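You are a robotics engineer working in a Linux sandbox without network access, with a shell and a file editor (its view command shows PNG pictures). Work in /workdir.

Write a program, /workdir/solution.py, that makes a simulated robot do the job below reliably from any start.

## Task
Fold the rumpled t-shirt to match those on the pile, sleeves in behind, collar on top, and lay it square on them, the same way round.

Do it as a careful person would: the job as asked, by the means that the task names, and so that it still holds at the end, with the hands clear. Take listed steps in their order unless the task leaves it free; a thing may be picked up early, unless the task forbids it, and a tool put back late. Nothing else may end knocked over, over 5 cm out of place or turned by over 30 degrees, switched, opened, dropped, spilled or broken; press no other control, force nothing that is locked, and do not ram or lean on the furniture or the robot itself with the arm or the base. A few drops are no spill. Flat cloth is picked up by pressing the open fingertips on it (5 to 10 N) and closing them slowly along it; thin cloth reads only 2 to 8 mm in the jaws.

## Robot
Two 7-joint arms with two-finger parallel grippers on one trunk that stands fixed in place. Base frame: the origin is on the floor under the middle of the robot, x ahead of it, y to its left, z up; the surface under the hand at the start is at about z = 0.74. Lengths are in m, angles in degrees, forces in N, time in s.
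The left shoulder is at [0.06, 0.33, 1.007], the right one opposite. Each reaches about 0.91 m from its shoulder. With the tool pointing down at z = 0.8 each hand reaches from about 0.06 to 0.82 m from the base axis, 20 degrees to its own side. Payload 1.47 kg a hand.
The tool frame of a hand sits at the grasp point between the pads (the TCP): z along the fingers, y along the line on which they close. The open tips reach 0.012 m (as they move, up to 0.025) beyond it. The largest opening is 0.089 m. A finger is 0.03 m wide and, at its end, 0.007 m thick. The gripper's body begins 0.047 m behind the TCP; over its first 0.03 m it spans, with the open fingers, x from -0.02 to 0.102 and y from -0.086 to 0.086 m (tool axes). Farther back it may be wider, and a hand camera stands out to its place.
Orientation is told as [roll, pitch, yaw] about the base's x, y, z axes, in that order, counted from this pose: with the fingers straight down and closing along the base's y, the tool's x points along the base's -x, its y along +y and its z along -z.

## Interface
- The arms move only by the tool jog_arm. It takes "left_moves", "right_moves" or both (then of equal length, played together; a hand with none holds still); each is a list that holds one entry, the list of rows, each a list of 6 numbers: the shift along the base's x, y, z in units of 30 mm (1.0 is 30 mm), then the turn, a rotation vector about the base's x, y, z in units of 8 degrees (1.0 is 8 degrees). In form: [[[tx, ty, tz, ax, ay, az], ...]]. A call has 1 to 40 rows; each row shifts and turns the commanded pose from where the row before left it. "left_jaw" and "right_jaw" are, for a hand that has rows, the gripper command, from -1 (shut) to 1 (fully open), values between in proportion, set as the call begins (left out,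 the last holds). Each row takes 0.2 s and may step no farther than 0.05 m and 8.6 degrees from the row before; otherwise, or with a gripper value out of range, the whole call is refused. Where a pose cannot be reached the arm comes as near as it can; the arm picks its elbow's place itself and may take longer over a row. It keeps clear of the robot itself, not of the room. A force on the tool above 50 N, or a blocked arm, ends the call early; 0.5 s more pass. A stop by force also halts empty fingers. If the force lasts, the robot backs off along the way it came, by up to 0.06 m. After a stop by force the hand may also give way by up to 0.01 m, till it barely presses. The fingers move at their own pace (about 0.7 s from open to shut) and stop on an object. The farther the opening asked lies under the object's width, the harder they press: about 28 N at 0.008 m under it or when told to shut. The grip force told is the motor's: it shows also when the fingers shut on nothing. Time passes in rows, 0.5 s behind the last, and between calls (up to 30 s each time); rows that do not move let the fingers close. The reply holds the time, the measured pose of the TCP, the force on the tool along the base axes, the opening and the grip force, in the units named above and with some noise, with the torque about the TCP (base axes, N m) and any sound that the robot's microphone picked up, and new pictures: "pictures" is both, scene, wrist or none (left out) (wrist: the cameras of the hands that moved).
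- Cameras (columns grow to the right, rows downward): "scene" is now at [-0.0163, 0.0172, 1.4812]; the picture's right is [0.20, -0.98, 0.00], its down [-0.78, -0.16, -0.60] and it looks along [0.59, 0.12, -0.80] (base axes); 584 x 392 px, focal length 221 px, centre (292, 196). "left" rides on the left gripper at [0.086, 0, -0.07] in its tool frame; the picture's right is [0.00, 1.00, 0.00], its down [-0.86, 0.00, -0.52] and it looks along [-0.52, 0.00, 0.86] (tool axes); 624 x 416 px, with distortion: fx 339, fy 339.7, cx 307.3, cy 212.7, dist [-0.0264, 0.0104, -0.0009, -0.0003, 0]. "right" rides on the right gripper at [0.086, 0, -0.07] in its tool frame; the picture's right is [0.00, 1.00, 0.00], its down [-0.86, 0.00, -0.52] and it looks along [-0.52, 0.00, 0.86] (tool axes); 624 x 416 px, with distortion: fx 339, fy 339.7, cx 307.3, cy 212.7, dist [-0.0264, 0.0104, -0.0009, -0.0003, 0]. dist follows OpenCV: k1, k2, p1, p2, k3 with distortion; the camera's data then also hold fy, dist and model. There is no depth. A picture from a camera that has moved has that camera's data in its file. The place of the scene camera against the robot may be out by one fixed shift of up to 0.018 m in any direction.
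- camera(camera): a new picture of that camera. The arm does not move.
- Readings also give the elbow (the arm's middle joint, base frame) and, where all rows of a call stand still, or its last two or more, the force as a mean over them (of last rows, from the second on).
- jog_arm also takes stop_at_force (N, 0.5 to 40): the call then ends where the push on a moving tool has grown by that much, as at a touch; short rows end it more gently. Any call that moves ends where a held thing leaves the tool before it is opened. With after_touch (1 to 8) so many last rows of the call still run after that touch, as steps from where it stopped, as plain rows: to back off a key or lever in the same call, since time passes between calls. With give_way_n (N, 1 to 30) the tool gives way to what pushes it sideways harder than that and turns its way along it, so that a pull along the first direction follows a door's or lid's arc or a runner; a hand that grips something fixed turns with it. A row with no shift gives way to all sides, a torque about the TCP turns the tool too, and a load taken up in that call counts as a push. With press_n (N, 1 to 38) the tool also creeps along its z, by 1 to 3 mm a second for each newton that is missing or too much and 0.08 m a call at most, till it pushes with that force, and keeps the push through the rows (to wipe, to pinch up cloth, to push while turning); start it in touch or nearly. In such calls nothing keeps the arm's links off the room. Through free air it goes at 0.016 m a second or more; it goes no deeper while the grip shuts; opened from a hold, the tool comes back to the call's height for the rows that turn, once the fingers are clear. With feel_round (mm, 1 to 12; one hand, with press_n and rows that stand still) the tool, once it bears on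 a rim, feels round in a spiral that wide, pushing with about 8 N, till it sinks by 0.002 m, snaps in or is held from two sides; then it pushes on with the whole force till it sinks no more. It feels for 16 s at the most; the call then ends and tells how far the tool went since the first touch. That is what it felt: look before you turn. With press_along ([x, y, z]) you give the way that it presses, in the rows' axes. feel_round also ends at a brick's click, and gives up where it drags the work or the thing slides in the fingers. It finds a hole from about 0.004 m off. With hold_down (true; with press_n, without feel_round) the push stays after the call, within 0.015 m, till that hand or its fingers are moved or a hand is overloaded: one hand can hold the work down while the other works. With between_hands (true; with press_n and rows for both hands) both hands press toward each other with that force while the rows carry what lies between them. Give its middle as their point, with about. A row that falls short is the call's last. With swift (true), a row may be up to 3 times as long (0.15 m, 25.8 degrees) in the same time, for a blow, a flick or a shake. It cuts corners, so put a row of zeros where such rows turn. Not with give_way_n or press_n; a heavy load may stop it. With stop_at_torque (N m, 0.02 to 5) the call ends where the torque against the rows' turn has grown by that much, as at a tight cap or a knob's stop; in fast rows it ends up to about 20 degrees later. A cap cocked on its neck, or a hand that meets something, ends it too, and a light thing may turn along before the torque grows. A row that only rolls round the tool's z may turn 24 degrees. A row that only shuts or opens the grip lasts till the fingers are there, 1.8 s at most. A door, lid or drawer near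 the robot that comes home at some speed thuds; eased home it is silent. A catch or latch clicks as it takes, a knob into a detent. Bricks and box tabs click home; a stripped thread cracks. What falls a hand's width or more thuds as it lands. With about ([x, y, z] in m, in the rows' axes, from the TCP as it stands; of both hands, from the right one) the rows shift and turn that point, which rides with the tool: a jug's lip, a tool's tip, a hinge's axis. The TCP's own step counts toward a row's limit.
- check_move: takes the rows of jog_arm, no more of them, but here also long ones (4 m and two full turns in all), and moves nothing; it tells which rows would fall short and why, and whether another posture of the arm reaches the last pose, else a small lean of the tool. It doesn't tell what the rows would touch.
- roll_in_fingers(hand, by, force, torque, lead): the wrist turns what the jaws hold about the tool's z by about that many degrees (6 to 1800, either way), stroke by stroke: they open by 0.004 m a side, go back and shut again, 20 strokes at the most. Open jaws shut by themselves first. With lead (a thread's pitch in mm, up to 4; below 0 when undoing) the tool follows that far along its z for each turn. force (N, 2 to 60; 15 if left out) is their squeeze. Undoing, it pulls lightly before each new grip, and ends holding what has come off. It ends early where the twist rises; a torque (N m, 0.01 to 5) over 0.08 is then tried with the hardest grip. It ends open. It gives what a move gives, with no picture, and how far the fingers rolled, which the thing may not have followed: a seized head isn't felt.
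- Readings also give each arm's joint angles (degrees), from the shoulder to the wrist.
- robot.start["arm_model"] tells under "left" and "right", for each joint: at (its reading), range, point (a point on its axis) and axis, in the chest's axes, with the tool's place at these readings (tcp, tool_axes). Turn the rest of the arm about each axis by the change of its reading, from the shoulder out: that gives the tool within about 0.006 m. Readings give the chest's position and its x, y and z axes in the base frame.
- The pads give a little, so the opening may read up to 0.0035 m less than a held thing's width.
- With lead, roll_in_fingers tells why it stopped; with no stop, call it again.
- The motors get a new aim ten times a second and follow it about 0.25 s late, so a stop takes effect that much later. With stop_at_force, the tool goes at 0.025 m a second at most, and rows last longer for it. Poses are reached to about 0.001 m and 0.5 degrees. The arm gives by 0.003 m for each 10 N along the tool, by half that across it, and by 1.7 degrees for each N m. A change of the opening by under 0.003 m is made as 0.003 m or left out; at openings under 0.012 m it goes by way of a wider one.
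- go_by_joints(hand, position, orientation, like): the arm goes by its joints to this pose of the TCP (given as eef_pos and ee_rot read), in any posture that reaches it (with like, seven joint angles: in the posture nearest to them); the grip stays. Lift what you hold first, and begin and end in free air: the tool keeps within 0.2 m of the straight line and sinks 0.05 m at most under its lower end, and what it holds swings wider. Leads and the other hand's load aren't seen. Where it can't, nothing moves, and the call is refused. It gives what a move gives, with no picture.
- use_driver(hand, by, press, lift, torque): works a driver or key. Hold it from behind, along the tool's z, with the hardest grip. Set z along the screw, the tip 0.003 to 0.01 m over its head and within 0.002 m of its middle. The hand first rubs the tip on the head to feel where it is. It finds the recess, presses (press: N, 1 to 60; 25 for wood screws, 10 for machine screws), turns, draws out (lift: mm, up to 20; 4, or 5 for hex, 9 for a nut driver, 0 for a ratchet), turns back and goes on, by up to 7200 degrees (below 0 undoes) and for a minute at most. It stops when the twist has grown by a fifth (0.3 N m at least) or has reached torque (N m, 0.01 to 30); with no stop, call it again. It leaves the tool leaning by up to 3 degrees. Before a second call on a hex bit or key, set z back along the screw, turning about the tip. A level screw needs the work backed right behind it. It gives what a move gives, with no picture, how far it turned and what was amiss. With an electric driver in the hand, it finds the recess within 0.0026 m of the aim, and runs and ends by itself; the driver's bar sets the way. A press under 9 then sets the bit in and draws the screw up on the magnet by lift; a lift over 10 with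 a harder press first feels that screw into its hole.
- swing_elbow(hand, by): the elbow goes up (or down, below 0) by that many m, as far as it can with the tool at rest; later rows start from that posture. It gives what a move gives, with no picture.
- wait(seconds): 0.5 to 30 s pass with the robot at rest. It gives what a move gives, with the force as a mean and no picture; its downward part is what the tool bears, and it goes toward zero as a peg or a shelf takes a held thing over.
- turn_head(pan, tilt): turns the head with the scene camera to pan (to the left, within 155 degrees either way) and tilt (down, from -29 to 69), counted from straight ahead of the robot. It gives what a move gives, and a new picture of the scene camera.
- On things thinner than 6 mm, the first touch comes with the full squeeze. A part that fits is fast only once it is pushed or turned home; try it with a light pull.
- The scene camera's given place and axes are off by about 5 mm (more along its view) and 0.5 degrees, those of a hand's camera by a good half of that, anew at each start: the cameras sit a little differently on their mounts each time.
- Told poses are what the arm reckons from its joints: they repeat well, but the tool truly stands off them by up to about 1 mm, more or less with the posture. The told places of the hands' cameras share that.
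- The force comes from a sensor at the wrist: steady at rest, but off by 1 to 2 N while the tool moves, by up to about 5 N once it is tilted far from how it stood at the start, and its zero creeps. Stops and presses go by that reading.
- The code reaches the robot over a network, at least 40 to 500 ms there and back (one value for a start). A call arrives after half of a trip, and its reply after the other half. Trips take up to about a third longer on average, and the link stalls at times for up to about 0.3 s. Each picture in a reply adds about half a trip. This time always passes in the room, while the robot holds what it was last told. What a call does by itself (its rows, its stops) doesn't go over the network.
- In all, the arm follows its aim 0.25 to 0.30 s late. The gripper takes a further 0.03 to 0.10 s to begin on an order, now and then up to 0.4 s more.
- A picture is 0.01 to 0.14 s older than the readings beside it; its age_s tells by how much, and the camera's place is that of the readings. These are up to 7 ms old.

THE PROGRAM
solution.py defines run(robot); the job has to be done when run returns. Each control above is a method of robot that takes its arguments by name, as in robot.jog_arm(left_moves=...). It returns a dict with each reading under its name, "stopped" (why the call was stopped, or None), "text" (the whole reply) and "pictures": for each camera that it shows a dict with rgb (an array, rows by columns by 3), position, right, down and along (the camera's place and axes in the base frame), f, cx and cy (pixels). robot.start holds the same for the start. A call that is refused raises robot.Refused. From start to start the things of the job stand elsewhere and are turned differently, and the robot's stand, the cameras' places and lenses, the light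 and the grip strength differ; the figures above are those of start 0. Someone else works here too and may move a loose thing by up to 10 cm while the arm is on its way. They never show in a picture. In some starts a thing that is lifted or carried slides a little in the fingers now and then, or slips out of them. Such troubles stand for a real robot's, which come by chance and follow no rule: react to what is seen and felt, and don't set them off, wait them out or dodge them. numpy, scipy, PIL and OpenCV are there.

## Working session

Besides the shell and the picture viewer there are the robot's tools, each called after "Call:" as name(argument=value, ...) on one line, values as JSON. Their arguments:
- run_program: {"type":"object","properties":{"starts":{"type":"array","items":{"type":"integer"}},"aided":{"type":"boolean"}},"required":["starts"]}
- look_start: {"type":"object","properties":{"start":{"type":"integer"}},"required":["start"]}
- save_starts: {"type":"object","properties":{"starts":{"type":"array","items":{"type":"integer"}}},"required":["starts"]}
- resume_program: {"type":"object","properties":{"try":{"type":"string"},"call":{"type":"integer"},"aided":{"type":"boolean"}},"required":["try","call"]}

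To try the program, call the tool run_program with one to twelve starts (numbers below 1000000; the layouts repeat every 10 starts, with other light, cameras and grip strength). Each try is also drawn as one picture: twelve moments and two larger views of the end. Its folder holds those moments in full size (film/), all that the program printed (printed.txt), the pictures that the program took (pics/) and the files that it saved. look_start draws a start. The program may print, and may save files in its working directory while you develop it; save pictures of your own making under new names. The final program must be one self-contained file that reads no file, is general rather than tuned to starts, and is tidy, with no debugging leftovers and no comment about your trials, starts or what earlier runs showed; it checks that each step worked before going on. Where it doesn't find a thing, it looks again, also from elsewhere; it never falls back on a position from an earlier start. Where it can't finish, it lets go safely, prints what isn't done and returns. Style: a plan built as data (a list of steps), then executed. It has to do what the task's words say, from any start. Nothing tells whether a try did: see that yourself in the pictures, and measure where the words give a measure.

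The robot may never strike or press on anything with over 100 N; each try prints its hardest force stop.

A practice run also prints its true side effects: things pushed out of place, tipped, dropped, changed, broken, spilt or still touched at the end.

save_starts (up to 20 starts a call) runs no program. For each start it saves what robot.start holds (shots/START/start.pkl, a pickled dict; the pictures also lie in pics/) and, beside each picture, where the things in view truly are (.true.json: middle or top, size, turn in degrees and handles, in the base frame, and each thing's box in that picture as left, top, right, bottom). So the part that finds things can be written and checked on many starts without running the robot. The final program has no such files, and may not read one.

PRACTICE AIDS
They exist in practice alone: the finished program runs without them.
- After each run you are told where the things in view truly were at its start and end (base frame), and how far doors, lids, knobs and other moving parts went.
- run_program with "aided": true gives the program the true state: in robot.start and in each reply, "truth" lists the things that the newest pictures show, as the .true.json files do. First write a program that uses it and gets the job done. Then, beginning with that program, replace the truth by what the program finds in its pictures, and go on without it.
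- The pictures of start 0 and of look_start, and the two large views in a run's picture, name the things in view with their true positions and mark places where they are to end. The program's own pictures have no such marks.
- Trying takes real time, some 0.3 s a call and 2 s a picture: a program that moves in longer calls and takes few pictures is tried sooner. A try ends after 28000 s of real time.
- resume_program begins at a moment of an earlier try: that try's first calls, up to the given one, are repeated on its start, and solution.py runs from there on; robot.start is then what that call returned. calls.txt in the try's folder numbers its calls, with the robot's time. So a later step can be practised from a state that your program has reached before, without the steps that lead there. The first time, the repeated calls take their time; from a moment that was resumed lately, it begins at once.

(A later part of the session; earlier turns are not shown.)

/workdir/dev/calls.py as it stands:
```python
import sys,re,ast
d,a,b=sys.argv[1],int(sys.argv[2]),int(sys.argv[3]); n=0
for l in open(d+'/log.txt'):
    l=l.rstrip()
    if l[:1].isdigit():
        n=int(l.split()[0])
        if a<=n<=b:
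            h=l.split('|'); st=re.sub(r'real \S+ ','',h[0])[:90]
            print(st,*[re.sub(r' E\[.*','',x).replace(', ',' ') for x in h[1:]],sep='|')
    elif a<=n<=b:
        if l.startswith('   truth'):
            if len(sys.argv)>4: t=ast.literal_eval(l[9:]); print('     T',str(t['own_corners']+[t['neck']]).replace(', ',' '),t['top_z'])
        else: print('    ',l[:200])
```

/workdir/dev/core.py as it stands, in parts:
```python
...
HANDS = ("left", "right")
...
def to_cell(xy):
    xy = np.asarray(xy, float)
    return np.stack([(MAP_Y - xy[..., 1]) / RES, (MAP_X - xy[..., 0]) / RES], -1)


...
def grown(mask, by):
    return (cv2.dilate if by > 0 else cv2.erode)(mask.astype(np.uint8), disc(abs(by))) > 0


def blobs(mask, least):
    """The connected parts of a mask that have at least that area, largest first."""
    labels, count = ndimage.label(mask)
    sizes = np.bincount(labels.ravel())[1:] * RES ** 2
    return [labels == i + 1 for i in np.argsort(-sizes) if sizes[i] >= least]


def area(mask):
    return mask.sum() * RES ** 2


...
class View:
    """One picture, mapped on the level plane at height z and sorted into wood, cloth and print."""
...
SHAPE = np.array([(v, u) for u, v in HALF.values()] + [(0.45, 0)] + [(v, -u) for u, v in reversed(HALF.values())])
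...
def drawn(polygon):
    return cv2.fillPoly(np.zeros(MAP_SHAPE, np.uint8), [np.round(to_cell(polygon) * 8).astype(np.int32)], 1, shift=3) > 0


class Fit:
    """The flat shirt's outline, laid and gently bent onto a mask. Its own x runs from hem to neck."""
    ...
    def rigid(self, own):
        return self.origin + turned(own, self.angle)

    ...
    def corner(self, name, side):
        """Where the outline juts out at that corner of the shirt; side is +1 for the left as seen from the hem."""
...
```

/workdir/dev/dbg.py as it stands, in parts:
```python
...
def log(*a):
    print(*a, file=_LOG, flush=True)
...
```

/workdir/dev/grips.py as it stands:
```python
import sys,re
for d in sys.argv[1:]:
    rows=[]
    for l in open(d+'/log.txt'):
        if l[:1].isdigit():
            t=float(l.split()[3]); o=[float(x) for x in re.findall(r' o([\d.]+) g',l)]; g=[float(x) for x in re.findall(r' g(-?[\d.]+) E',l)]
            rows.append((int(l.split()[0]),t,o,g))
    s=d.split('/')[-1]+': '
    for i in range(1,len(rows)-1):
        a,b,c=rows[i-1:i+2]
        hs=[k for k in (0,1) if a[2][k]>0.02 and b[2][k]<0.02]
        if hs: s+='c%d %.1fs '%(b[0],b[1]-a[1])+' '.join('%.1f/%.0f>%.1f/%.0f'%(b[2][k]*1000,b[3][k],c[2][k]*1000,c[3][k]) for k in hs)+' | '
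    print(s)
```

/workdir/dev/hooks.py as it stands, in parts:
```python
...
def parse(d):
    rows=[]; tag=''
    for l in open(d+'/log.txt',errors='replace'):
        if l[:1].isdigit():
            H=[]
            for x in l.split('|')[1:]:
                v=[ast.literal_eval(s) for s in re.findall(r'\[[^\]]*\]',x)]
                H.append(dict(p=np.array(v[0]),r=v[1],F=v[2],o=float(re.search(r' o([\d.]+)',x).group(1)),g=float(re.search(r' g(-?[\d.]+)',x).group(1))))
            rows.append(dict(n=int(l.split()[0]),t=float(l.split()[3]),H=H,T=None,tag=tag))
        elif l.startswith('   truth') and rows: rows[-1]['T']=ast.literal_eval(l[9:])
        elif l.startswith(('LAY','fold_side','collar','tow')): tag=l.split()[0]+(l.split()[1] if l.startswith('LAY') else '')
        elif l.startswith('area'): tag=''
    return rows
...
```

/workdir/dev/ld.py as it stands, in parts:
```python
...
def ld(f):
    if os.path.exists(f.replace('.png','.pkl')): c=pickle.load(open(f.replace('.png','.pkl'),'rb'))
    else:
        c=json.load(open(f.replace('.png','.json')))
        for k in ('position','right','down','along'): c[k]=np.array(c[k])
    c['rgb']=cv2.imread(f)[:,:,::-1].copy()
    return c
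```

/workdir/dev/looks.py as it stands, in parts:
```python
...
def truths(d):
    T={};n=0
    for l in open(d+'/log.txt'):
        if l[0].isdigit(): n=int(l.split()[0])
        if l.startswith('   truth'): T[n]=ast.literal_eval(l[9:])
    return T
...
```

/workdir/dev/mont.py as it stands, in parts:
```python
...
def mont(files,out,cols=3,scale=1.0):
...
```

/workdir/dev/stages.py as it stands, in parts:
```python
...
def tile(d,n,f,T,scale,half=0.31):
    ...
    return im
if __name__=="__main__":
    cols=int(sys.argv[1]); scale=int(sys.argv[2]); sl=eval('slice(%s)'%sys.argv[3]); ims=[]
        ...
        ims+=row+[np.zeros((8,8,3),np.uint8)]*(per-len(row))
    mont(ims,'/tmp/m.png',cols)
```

```bash
cd /workdir/runs; for d in 00[6-9]_* 01[01]_*; do grep -h "^[0-9].*left the tool" $d/log.txt | sed -E 's/real [0-9.]+ //; s/\|.*//; s/; the comm.*//' | sed "s/^/$d /"; grep -H "not in the fingers$" $d/log.txt | grep "Trouble:" | cut -d/ -f1 | sed 's/$/ notheld/'; done | cut -c1-120; cd ../dev; python3 grips.py ../runs/011_start{9,5,11} ../runs/010_start{9,5,11,15}; python3 calls.py ../runs/011_start9 44 50 t | cut -c1-230
```

```text
007_start9 notheld
010_start11 notheld
010_start5 77 jog_arm t 221.9 stop stopped in row 9 (left hand): the held thing left the tool
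010_start9 47 jog_arm t 126.5 stop stopped in row 9 (left hand): the held thing left the tool
011_start5 115 jog_arm t 330.4 stop stopped in row 4 (left hand): the held thing left the tool
011_start9 notheld
011_start9: c16 2.3s 3.6/14>3.6/13 4.3/20>4.3/20 | c31 6.2s 4.1/20>4.1/20 4.1/8>4.1/8 | c49 2.1s 1.7/20>0.5/20 4.1/20>3.6/20 | 
011_start5: c16 2.9s 4.3/24>4.0/24 6.5/16>5.3/24 | c31 6.4s 4.0/24>4.0/24 4.3/7>4.0/7 | c49 6.4s 4.0/7>4.0/6 2.5/23>2.5/24 | c63 1.7s 0.0/20>0.0/19 0.0/19>0.0/19 | c77 2.4s 2.8/23>2.8/24 2.5/25>2.5/24 | c90 6.4s 4.0/9>4.0/10 4.0/7>4.0/6 | c105 2.0s 0.0/18>50.5/0 3.1/24>49.6/0 | c111 6.4s 3.7/6>3.1/5 4.0/24>4.0/24 | 
011_start11: c15 2.7s 3.6/28>3.6/28 4.0/28>4.0/28 | c29 2.1s 3.6/28>3.6/28 3.2/28>3.2/28 | c43 2.0s 2.3/27>2.3/28 2.0/28>2.0/28 | 
010_start9: c16 2.9s 4.1/20>4.1/20 4.8/12>4.3/20 | c31 2.2s 3.6/20>3.1/20 3.6/20>3.6/20 | c46 2.2s 1.2/20>0.0/16 1.9/20>1.9/20 | 
010_start5: c16 6.3s 6.5/3>4.3/24 5.9/17>5.6/15 | c31 2.3s 4.0/24>4.0/24 3.1/24>3.1/24 | c46 2.5s 2.8/24>2.8/24 4.0/24>3.7/24 | c61 6.4s 3.1/24>3.1/24 3.7/7>3.1/5 | c76 6.4s 2.8/3>0.0/19 2.5/24>2.5/24 | 
010_start11: c15 2.2s 3.6/28>3.6/28 4.0/28>4.0/28 | c29 6.1s 5.6/5>5.6/4 4.8/3>4.4/3 | 
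010_start15: c16 2.4s 3.2/21>3.2/21 4.8/21>4.8/21 | c31 2.7s 4.0/21>3.6/21 3.2/21>3.2/21 | c46 1.9s 2.0/21>2.0/21 4.4/21>4.0/20 | c61 1.8s 1.6/21>1.6/21 2.4/21>2.4/21 | c76 1.8s 2.0/21>2.0/21 2.0/21>2.0/20 | c91 6.2s 2.4/21>2.4/20 4.0/6>3.6/6 | c104 6.1s 4.4/5>4.0/4 2.4/21>2.4/21 | c116 2.8s 3.6/21>3.6/20 4.0/21>4.0/21 | c127 2.7s 5.2/21>4.4/21 | 
44 go_by_joints t 123.1 stop None |l [0.4408 0.061 1.0101] [0.0 0.1 175.5] F[0.2 -0.1 0.4] o0.0888 g0.0|r [0.3399 -0.2688 1.2996] [-0.2 42.2 179.9] F[-0.6 0.6 0.1] o0.0888 g0.1
     T [[0.335 -0.246 0.755] [0.65 -0.29 0.749] [0.78 0.048 0.741] [0.365 0.155 0.762] [0.536 0.182 0.742]] 0.767
45 go_by_joints t 128.0 stop None |l [0.4403 0.061 1.0104] [0.0 0.2 175.5] F[-0.2 0.2 -0.4] o0.0888 g0.0|r [0.6385 -0.2777 1.0096] [0.1 0.1 175.7] F[-0.4 -0.1 0.0] o0.0888 g0.1
     T [[0.335 -0.246 0.755] [0.65 -0.29 0.749] [0.78 0.048 0.741] [0.365 0.155 0.762] [0.536 0.182 0.742]] 0.767
46 jog_arm t 130.8 stop None |l [0.3432 -0.2544 0.8254] [0.0 -0.1 175.6] F[-0.5 0.3 0.0] o0.0295 g0.1|r [0.6407 -0.2778 0.8255] [0.1 -0.2 175.6] F[0.0 0.2 -0.1] o0.0295 g0.2
     T [[0.335 -0.246 0.755] [0.65 -0.29 0.749] [0.78 0.048 0.741] [0.365 0.155 0.762] [0.536 0.182 0.742]] 0.767
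47 jog_arm t 132.8 stop None |l [0.3413 -0.2555 0.7729] [0.0 -0.1 175.5] F[-0.2 0.0 0.0] o0.0295 g0.0|r [0.6383 -0.2791 0.7741] [-0.4 0.0 175.6] F[-0.4 0.2 -0.2] o0.0295 g0.0
     T [[0.333 -0.246 0.747] [0.652 -0.29 0.745] [0.78 0.048 0.741] [0.365 0.155 0.762] [0.536 0.182 0.742]] 0.767
48 jog_arm t 134.2 stop None |l [0.3416 -0.2558 0.7678] [0.0 0.0 175.5] F[-0.7 1.7 4.4] o0.03 g0.4|r [0.6385 -0.2791 0.7671] [-0.5 0.0 175.6] F[-0.9 0.0 2.6] o0.0295 g0.3
     T [[0.333 -0.247 0.744] [0.65 -0.288 0.75] [0.78 0.048 0.741] [0.365 0.155 0.762] [0.536 0.182 0.742]] 0.767
49 jog_arm t 136.3 stop None |l [0.3428 -0.2563 0.7677] [0.1 0.1 175.5] F[0.0 1.6 6.1] o0.0017 g20.1|r [0.6389 -0.2781 0.7675] [-0.2 0.2 175.3] F[-2.0 0.4 6.6] o0.0041 g20.1
     T [[0.334 -0.257 0.743] [0.647 -0.28 0.75] [0.78 0.048 0.741] [0.367 0.15 0.759] [0.535 0.182 0.742]] 0.766
50 jog_arm t 139.1 stop None |l [0.4983 0.1038 1.2352] [-2.9 1.2 89.9] F[-0.6 0.0 0.0] o0.0005 g20.1|r [0.4994 -0.195 1.2365] [0.1 -0.1 89.9] F[-1.0 0.4 -0.4] o0.0036 g19.7
     T [[0.5 0.111 1.21] [0.499 -0.202 1.219] [0.447 -0.202 0.827] [0.567 0.079 0.8] [0.495 -0.063 0.742]] 1.228
     RETRY the cloth is not in the fingers
     ERR Traceback (most recent call last):
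       File "solution.py", line 857, in run
         attempt(robot)
         ~~~~~~~^^^^^^^
       File "solution.py", line 812, in attempt
         pinched(J, J.lay_out, fit)
         ~~~~~~~^^^^^^^^^^^^^^^^^^^
       File "solution.py", line 786, in pinched
         step(*args, *V["pinch"])
         ~~~~^^^^^^^^^^^^^^^^^^^^
       File "solution.py", line 660, in lay_out
         self.spread(self.edge_grip(a - along * 0.02, out, inset), self.edge_grip(b + along * 0.02, out, inset), self.centre, width=width, away=True)
         ~~~~~~~~~~~^^^^^^^^^^^^^^^^^^^^^^^^^^^^^^^^^^^^^^^^^^^^^^^^^^^^^^^^^^^^^^^^^^^^^^^^^^^^^^^^^^^^^^^^^^^^^^^^^^^^^^^^^^^^^^^^^^^^^^^^^^^^^^^^^
       File "solution.py", line 622, in spread
         self.hands.carry(part(routes, 0, 2), speed=0.4)
         ~~~~~~~~~~~~~~~~^^^^^^^^^^^^^^^^^^^^^^^^^^^^^^^
       File "solution.py", line 477, in carry
         raise Trouble("the cloth is not in the fingers")
     <run_path>.Trouble: the cloth is not in the fingers
     
```

```bash
cd /workdir/dev; cat ld.py mont.py | head -40; cat > flatm.py <<'EOF'
import sys,re,glob
from stages import *
def both(d,n):
    a,b=[View(ld(f'{d}/c{n:03d}_{h}.png')) for h in HANDS]
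    ms=blobs((a.cloth|b.cloth)&~a.wood&~b.wood,0.01); m=max(ms,key=area)
    return a,b,m
def tagged(d):
    n=0;tag=None;out=[]
    for l in open(d+'/log.txt',errors='replace'):
        if l[:1].isdigit(): n=int(l.split()[0])
        elif l.startswith('LAY'): tag='lay'+l[4:].strip()
        elif l.startswith('fold_side'): tag='side'
        elif l.startswith('collar'): tag='collar'
        elif l.startswith('area'): out.append((tag,n)); tag=None
    return out
if __name__=='__main__':
  ims=[]
  for d in sys.argv[1:]:
    T=truths(d)
    for tag,n in tagged(d):
        if tag and tag.startswith('lay') and not tag.startswith(('laysweep','layunroll')):
            a,b,m=both(d,n); f=Fit(m,180)
            body=drawn(f.rigid(np.array([[0,-.172],[0,.172],[.41,.172],[.41,-.172]])))
            c=[f.own(f.corner('hem',s))-[0,s*0.172] for s in (1,-1)]
            own=f.own(f.edge)
            print(len(ims),d[8:],n,'ang %.0f ov %.2f miss %.3f warp %.3f cover %.3f'%(f.angle%360,f.overlap,f.miss,f.warp,(body&m).sum()/body.sum()),(np.array(c)*1000).round().astype(int).tolist(),'len %.3f'%np.ptp(own[:,0]),'o',f.origin.round(2))
            im=tile(d,n,f'{d}/c{n:03d}_left.png',T,200); cv2.putText(im,str(len(ims)),(3,34),0,0.6,(0,255,255),2); ims.append(im)
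  mont(ims,'/tmp/m.png',9)
EOF
python3 flatm.py ../runs/010_start* ../runs/011_start*
python3 - <<'EOF'
import glob,ast,numpy as np
for d in sorted(glob.glob('/workdir/runs/0[01][019876]_*')):
    c=[]
    for l in open(d+'/log.txt',errors='replace'):
        if l[:1].isdigit():
            n=int(l.split()[0])
            if n>14: break
        if l.startswith('   truth'): c.append(ast.literal_eval(l[9:])['centre'][:2])
    if len(c)>3:
        j=np.linalg.norm(np.diff(c[:11],axis=0),axis=1)
        if j.max()>0.02: print(d,j.round(3))
EOF
```

```text
import pickle,cv2,numpy as np,json,os
def ld(f):
    if os.path.exists(f.replace('.png','.pkl')): c=pickle.load(open(f.replace('.png','.pkl'),'rb'))
    else:
        c=json.load(open(f.replace('.png','.json')))
        for k in ('position','right','down','along'): c[k]=np.array(c[k])
    c['rgb']=cv2.imread(f)[:,:,::-1].copy()
    return c
import sys,numpy as np,cv2
def mont(files,out,cols=3,scale=1.0):
    ims=[]
    for f in files:
        im=cv2.imread(f) if isinstance(f,str) else f
        if im is None: continue
        im=cv2.resize(im,None,fx=scale,fy=scale,interpolation=cv2.INTER_AREA if scale<1 else cv2.INTER_CUBIC)
        if isinstance(f,str): cv2.putText(im,"/".join(f.split('/')[-3:]).replace('/pics','').replace('.png','')[-40:],(3,12),0,0.42,(255,255,255),1)
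        ims.append(im)
    h=max(i.shape[0] for i in ims); w=max(i.shape[1] for i in ims)
    rows=(len(ims)+cols-1)//cols
    M=np.zeros((rows*h,cols*w,3),np.uint8)
    for k,i in enumerate(ims): M[k//cols*h:k//cols*h+i.shape[0],k%cols*w:k%cols*w+i.shape[1]]=i
    cv2.imwrite(out,M)
if __name__=="__main__":
    mont(sys.argv[4:],sys.argv[1],int(sys.argv[2]),float(sys.argv[3]))
0 010_start0 52 ang 182 ov 0.88 miss 0.005 warp 0.021 cover 0.991 [[-18, -1], [-16, 5]] len 0.496 o [0.81 0.  ]
1 010_start0 68 ang 180 ov 0.88 miss 0.005 warp 0.024 cover 0.995 [[-21, 2], [-24, 2]] len 0.499 o [0.79 0.01]
2 010_start0 83 ang 178 ov 0.91 miss 0.005 warp 0.016 cover 0.991 [[-9, 5], [-6, 7]] len 0.484 o [ 0.79 -0.01]
3 010_start1 52 ang 181 ov 0.93 miss 0.004 warp 0.010 cover 0.997 [[-12, -5], [-18, 5]] len 0.499 o [0.86 0.08]
4 010_start1 67 ang 177 ov 0.87 miss 0.004 warp 0.023 cover 0.979 [[-16, -2], [-12, 5]] len 0.484 o [0.84 0.07]
5 010_start1 82 ang 181 ov 0.86 miss 0.005 warp 0.025 cover 0.975 [[-15, -4], [-11, 12]] len 0.484 o [0.84 0.08]
6 010_start15 55 ang 183 ov 0.87 miss 0.005 warp 0.021 cover 0.983 [[-25, -12], [-17, -1]] len 0.501 o [ 0.75 -0.05]
7 010_start15 70 ang 179 ov 0.89 miss 0.005 warp 0.018 cover 0.995 [[-25, -5], [-20, 5]] len 0.493 o [ 0.74 -0.05]
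8 010_start15 85 ang 181 ov 0.87 miss 0.005 warp 0.023 cover 0.991 [[-19, 4], [-19, -2]] len 0.494 o [ 0.74 -0.05]
9 010_start2 54 ang 183 ov 0.92 miss 0.004 warp 0.014 cover 0.986 [[-13, -18], [-22, 2]] len 0.498 o [0.74 0.01]
10 010_start3 55 ang 187 ov 0.87 miss 0.006 warp 0.019 cover 0.939 [[-6, -23], [8, 3]] len 0.473 o [0.74 0.03]
11 010_start4 53 ang 178 ov 0.88 miss 0.005 warp 0.021 cover 0.982 [[-19, -13], [-9, -3]] len 0.498 o [ 0.82 -0.  ]
12 010_start4 68 ang 179 ov 0.89 miss 0.005 warp 0.021 cover 0.997 [[-11, -6], [-20, 6]] len 0.498 o [0.79 0.01]
13 010_start4 84 ang 184 ov 0.66 miss 0.008 warp 0.050 cover 0.776 [[68, -43], [108, -5]] len 0.382 o [0.79 0.01]
14 010_start4 113 ang 179 ov 0.81 miss 0.006 warp 0.030 cover 0.938 [[-1, -15], [-5, -1]] len 0.492 o [ 0.82 -0.02]
15 010_start5 55 ang 182 ov 0.88 miss 0.005 warp 0.023 cover 0.990 [[-22, -13], [-16, -6]] len 0.494 o [ 0.75 -0.04]
16 010_start5 70 ang 170 ov 0.79 miss 0.006 warp 0.035 cover 0.876 [[39, 3], [-23, 56]] len 0.483 o [ 0.76 -0.14]
17 010_start6 55 ang 181 ov 0.88 miss 0.005 warp 0.022 cover 0.998 [[-14, -3], [-6, 0]] len 0.498 o [0.82 0.09]
18 010_start6 70 ang 181 ov 0.86 miss 0.005 warp 0.025 cover 0.975 [[-14, -12], [-14, 18]] len 0.491 o [0.79 0.07]
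19 010_start6 86 ang 180 ov 0.87 miss 0.005 warp 0.022 cover 0.967 [[-7, -20], [-15, 12]] len 0.499 o [0.79 0.06]
20 010_start7 55 ang 180 ov 0.85 miss 0.006 warp 0.030 cover 0.985 [[-20, -7], [-21, -3]] len 0.496 o [0.75 0.06]
21 010_start7 70 ang 180 ov 0.84 miss 0.005 warp 0.032 cover 0.982 [[-16, 5], [-21, 3]] len 0.489 o [0.74 0.06]
22 010_start7 85 ang 181 ov 0.89 miss 0.005 warp 0.020 cover 0.988 [[-20, 2], [1, 6]] len 0.485 o [0.77 0.07]
23 010_start8 56 ang 181 ov 0.87 miss 0.005 warp 0.027 cover 0.997 [[-14, -9], [-17, -5]] len 0.496 o [0.76 0.08]
24 010_start8 71 ang 179 ov 0.88 miss 0.006 warp 0.025 cover 0.997 [[-26, 1], [-20, 1]] len 0.501 o [0.74 0.06]
25 010_start8 86 ang 180 ov 0.87 miss 0.005 warp 0.024 cover 0.996 [[-19, 6], [-22, 6]] len 0.497 o [0.74 0.06]
26 011_start0 51 ang 178 ov 0.89 miss 0.005 warp 0.018 cover 0.981 [[3, -2], [-6, -9]] len 0.476 o [ 0.81 -0.01]
27 011_start1 51 ang 182 ov 0.88 miss 0.005 warp 0.024 cover 0.993 [[-18, -6], [-14, -4]] len 0.496 o [0.85 0.08]
28 011_start10 51 ang 176 ov 0.87 miss 0.005 warp 0.022 cover 0.962 [[39, 7], [-22, 16]] len 0.484 o [ 0.79 -0.03]
29 011_start11 51 ang 182 ov 0.87 miss 0.005 warp 0.022 cover 0.981 [[-13, -18], [-7, -12]] len 0.495 o [0.86 0.08]
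30 011_start2 52 ang 185 ov 0.90 miss 0.005 warp 0.019 cover 0.971 [[-20, -30], [-3, -16]] len 0.492 o [0.74 0.02]
31 011_start3 60 ang 167 ov 0.81 miss 0.006 warp 0.029 cover 0.887 [[24, -5], [-9, 56]] len 0.471 o [ 0.72 -0.08]
32 011_start4 61 ang 180 ov 0.89 miss 0.005 warp 0.021 cover 0.994 [[-17, -3], [-13, 1]] len 0.492 o [ 0.82 -0.  ]
33 011_start5 60 ang 181 ov 0.88 miss 0.005 warp 0.020 cover 0.989 [[-21, -10], [-16, 2]] len 0.496 o [ 0.75 -0.03]
34 011_start6 60 ang 180 ov 0.91 miss 0.005 warp 0.013 cover 1.000 [[-16, 3], [-18, 3]] len 0.497 o [0.8  0.08]
35 011_start7 54 ang 174 ov 0.79 miss 0.006 warp 0.032 cover 0.892 [[42, -12], [-21, 48]] len 0.475 o [0.72 0.03]
36 011_start8 54 ang 181 ov 0.88 miss 0.005 warp 0.026 cover 0.992 [[-20, -9], [-19, 5]] len 0.494 o [0.75 0.07]
/workdir/runs/006_start0 [0.    0.    0.    0.    0.    0.    0.001 0.001 0.002 0.203]
/workdir/runs/006_start1 [0.    0.    0.    0.    0.    0.    0.001 0.001 0.002 0.285]
/workdir/runs/006_start12 [0.    0.    0.    0.    0.    0.    0.001 0.001 0.002 0.041]
/workdir/runs/006_start2 [0.    0.    0.    0.    0.    0.    0.001 0.001 0.002 0.042]
/workdir/runs/006_start7 [0.    0.    0.    0.    0.    0.    0.001 0.001 0.001 0.242]
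/workdir/runs/006_start8 [0.    0.    0.    0.    0.    0.    0.002 0.001 0.002 0.111]
/workdir/runs/016_start5 [0.    0.    0.    0.    0.005 0.426 0.    0.    0.    0.   ]
/workdir/runs/017_start5 [0.    0.    0.    0.    0.006 0.43  0.    0.    0.    0.   ]
/workdir/runs/018_start5 [0.    0.    0.    0.    0.008 0.428 0.001 0.    0.    0.   ]
/workdir/runs/019_start5 [0.    0.    0.    0.    0.007 0.439 0.001 0.    0.    0.   ]
```

View /tmp/m.png

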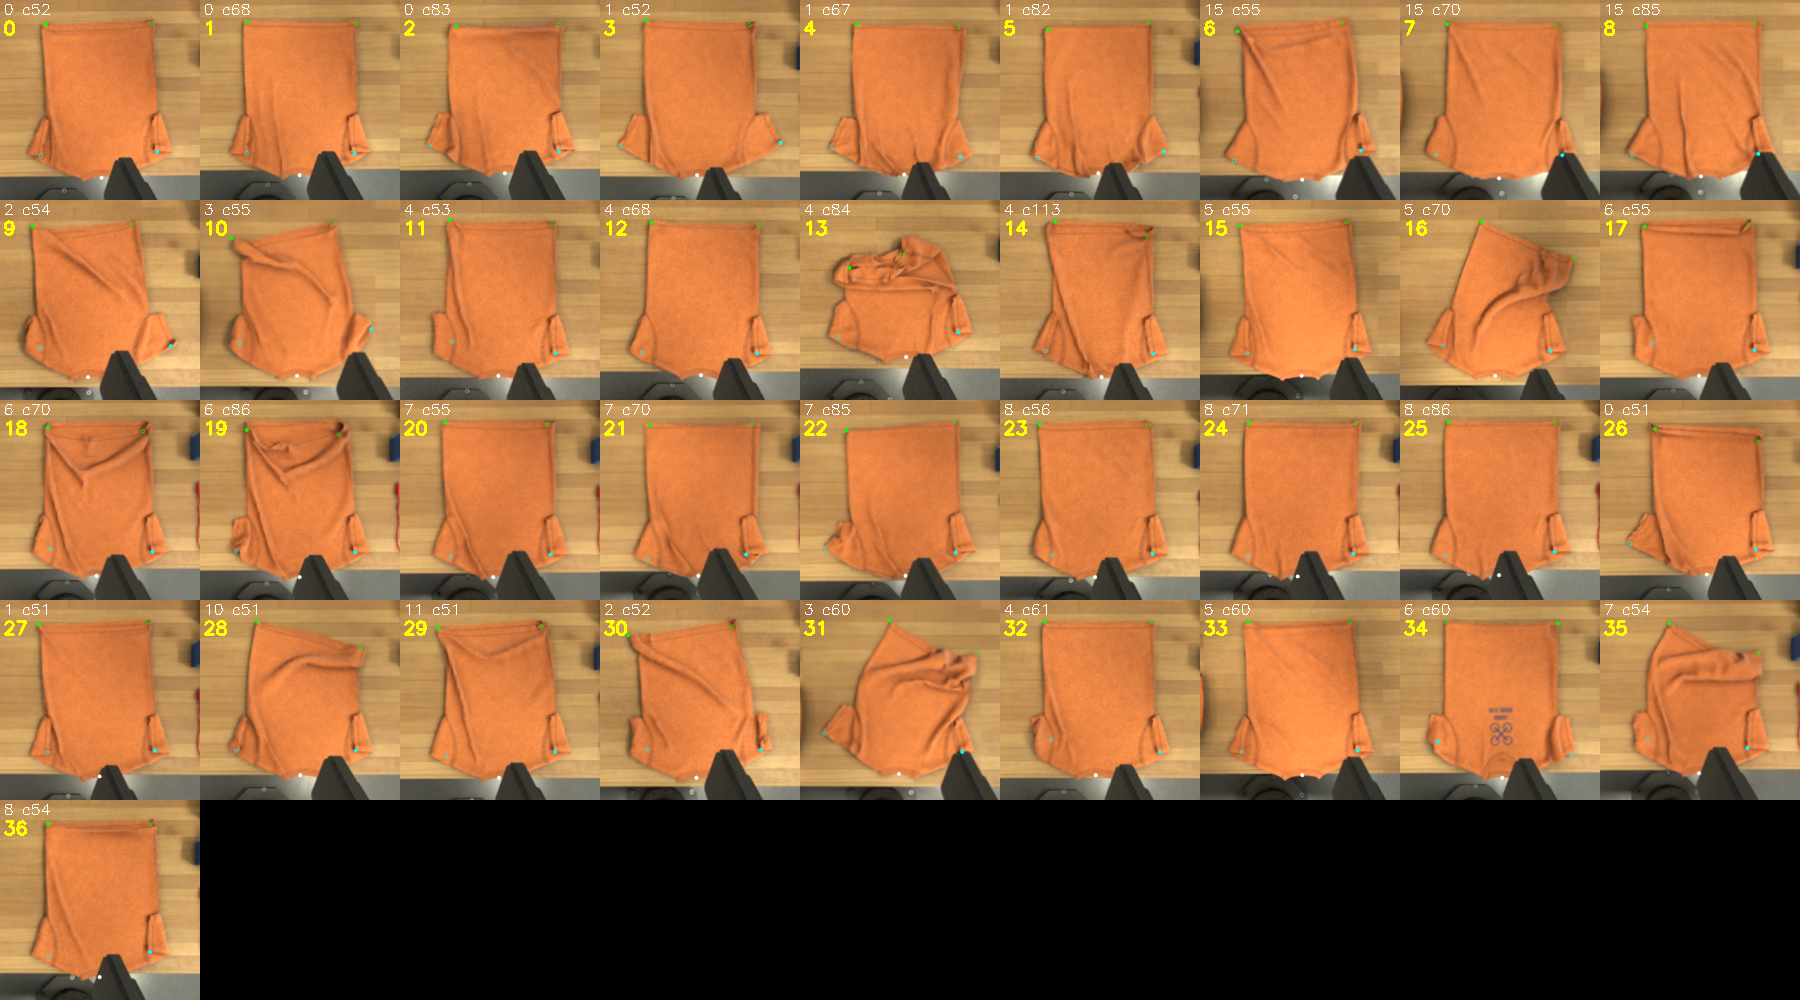

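```bash
cd /workdir/dev; cat > ridge.py <<'EOF'
from flatm import *
def relief(v,region):
    g=np.log(np.maximum(v.rgb[...,0],1)); w=region.astype(np.float32)
    blur=lambda s:cv2.GaussianBlur(g*w,(0,0),s)/np.maximum(cv2.GaussianBlur(w,(0,0),s),1e-3)
    return (blur(8)-blur(1.5))[region]
k=0
for d in sys.argv[1:]:
    T=truths(d)
    for tag,n in tagged(d):
        if tag and tag.startswith('lay') and not tag.startswith(('laysweep','layunroll')):
            a,b,m=both(d,n); f=Fit(m,180)
            body=drawn(f.rigid(np.array([[0.02,-.145],[0.02,.145],[.39,.145],[.39,-.145]])))&grown(m,-0.014)
            r=[relief(v,body&grown(v.cloth,-0.014)) for v in (a,b)]
            t=T.get(n); h1,h2=[np.array(p) for p in t['own_corners'][:2]]
            print(k,'dark>0.06 cm2',[int((x>0.06).sum()*0.04) for x in r],'>0.1',[int((x>0.1).sum()*0.04) for x in r],'area %.4f'%area(m),'hemw %.3f len %.3f top %d'%(np.linalg.norm(h1-h2),np.linalg.norm((h1+h2)/2-t['neck']),(t['top_z']-.74)*1000)); k+=1
EOF
python3 ridge.py ../runs/010_start* ../runs/011_start*
```

```text
0 dark>0.06 cm2 [7, 6] >0.1 [0, 0] area 0.1692 hemw 0.328 len 0.477 top 22
1 dark>0.06 cm2 [17, 9] >0.1 [4, 2] area 0.1671 hemw 0.336 len 0.473 top 20
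2 dark>0.06 cm2 [23, 19] >0.1 [7, 3] area 0.1627 hemw 0.317 len 0.458 top 27
3 dark>0.06 cm2 [1, 4] >0.1 [0, 0] area 0.1767 hemw 0.320 len 0.472 top 24
4 dark>0.06 cm2 [35, 27] >0.1 [18, 8] area 0.1625 hemw 0.315 len 0.462 top 33
5 dark>0.06 cm2 [29, 27] >0.1 [14, 11] area 0.1596 hemw 0.311 len 0.455 top 34
6 dark>0.06 cm2 [51, 48] >0.1 [20, 11] area 0.1703 hemw 0.326 len 0.475 top 22
7 dark>0.06 cm2 [24, 24] >0.1 [3, 3] area 0.1736 hemw 0.335 len 0.476 top 23
8 dark>0.06 cm2 [37, 36] >0.1 [16, 9] area 0.1700 hemw 0.334 len 0.470 top 26
9 dark>0.06 cm2 [53, 48] >0.1 [28, 18] area 0.1687 hemw 0.308 len 0.471 top 32
10 dark>0.06 cm2 [74, 69] >0.1 [33, 26] area 0.1527 hemw 0.313 len 0.452 top 40
11 dark>0.06 cm2 [30, 22] >0.1 [14, 3] area 0.1656 hemw 0.320 len 0.477 top 24
12 dark>0.06 cm2 [9, 8] >0.1 [1, 0] area 0.1680 hemw 0.334 len 0.468 top 25
13 dark>0.06 cm2 [95, 89] >0.1 [41, 37] area 0.1210 hemw 0.169 len 0.313 top 46
14 dark>0.06 cm2 [59, 45] >0.1 [34, 14] area 0.1518 hemw 0.287 len 0.459 top 27
15 dark>0.06 cm2 [16, 24] >0.1 [0, 1] area 0.1675 hemw 0.331 len 0.472 top 21
16 dark>0.06 cm2 [99, 74] >0.1 [56, 24] area 0.1391 hemw 0.309 len 0.434 top 44
17 dark>0.06 cm2 [26, 21] >0.1 [6, 6] area 0.1710 hemw 0.322 len 0.466 top 21
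18 dark>0.06 cm2 [90, 71] >0.1 [65, 31] area 0.1620 hemw 0.294 len 0.456 top 29
19 dark>0.06 cm2 [95, 70] >0.1 [64, 25] area 0.1639 hemw 0.285 len 0.452 top 41
20 dark>0.06 cm2 [20, 26] >0.1 [7, 10] area 0.1651 hemw 0.317 len 0.476 top 25
21 dark>0.06 cm2 [28, 29] >0.1 [16, 14] area 0.1605 hemw 0.317 len 0.468 top 27
22 dark>0.06 cm2 [18, 21] >0.1 [4, 2] area 0.1654 hemw 0.336 len 0.463 top 29
23 dark>0.06 cm2 [9, 7] >0.1 [2, 1] area 0.1670 hemw 0.336 len 0.472 top 29
24 dark>0.06 cm2 [11, 11] >0.1 [3, 4] area 0.1671 hemw 0.332 len 0.475 top 20
25 dark>0.06 cm2 [12, 13] >0.1 [2, 4] area 0.1687 hemw 0.330 len 0.474 top 20
26 dark>0.06 cm2 [37, 29] >0.1 [22, 8] area 0.1590 hemw 0.322 len 0.432 top 27
27 dark>0.06 cm2 [17, 14] >0.1 [11, 6] area 0.1685 hemw 0.339 len 0.476 top 25
28 dark>0.06 cm2 [65, 63] >0.1 [37, 24] area 0.1557 hemw 0.335 len 0.437 top 34
29 dark>0.06 cm2 [63, 39] >0.1 [30, 2] area 0.1651 hemw 0.324 len 0.467 top 24
30 dark>0.06 cm2 [59, 59] >0.1 [24, 12] area 0.1636 hemw 0.321 len 0.457 top 31
31 dark>0.06 cm2 [117, 103] >0.1 [71, 51] area 0.1420 hemw 0.286 len 0.439 top 47
32 dark>0.06 cm2 [16, 11] >0.1 [6, 0] area 0.1665 hemw 0.331 len 0.475 top 36
33 dark>0.06 cm2 [11, 10] >0.1 [1, 1] area 0.1681 hemw 0.317 len 0.474 top 21
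34 dark>0.06 cm2 [45, 47] >0.1 [27, 27] area 0.1732 hemw 0.346 len 0.480 top 34
35 dark>0.06 cm2 [104, 91] >0.1 [63, 44] area 0.1397 hemw 0.292 len 0.422 top 46
36 dark>0.06 cm2 [34, 31] >0.1 [10, 8] area 0.1659 hemw 0.316 len 0.475 top 22
```

```bash
cd /workdir/dev; cat > tpl.py <<'EOF'
from flatm import *
ims=[]
for d,n in (('011_start5',71),('010_start1',52),('011_start0',60),('011_start4',70)):
    d='../runs/'+d; a,b,m=both(d,n); t=truths(d)[n]; f=Fit(m,180)
    print(d,[ (f.own(np.array(p[:2]))*1000).round().tolist() for p in t['own_corners']+[t['neck']]])
    im=np.clip(a.rgb[:,:,::-1]*1.1,0,255).astype(np.uint8).copy(); im=cv2.resize(im,None,fx=1.6,fy=1.6,interpolation=cv2.INTER_CUBIC)
    cv2.polylines(im,[(to_cell(f.rigid(SHAPE))*1.6).astype(np.int32)],True,(255,255,0),1); cv2.polylines(im,[(to_cell(f.edge)*1.6).astype(np.int32)],True,(0,255,0),1)
    q=(to_cell(f.rigid([0.23,0]))*1.6).astype(int); ims.append(im[q[1]-230:q[1]+230,q[0]-240:q[0]+240])
mont(ims,'/tmp/m.png',4)
EOF
python3 tpl.py
```

```text
../runs/011_start5 [[-11.0, -156.0], [-4.0, 160.0], [368.0, 270.0], [358.0, -266.0], [460.0, -4.0]]
../runs/010_start1 [[-21.0, -165.0], [-3.0, 155.0], [364.0, 247.0], [368.0, -246.0], [460.0, -11.0]]
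../runs/011_start0 [[6.0, -162.0], [51.0, 156.0], [361.0, 258.0], [351.0, -256.0], [459.0, -11.0]]
../runs/011_start4 [[-15.0, -162.0], [-3.0, 166.0], [367.0, 253.0], [350.0, -158.0], [456.0, -22.0]]
```

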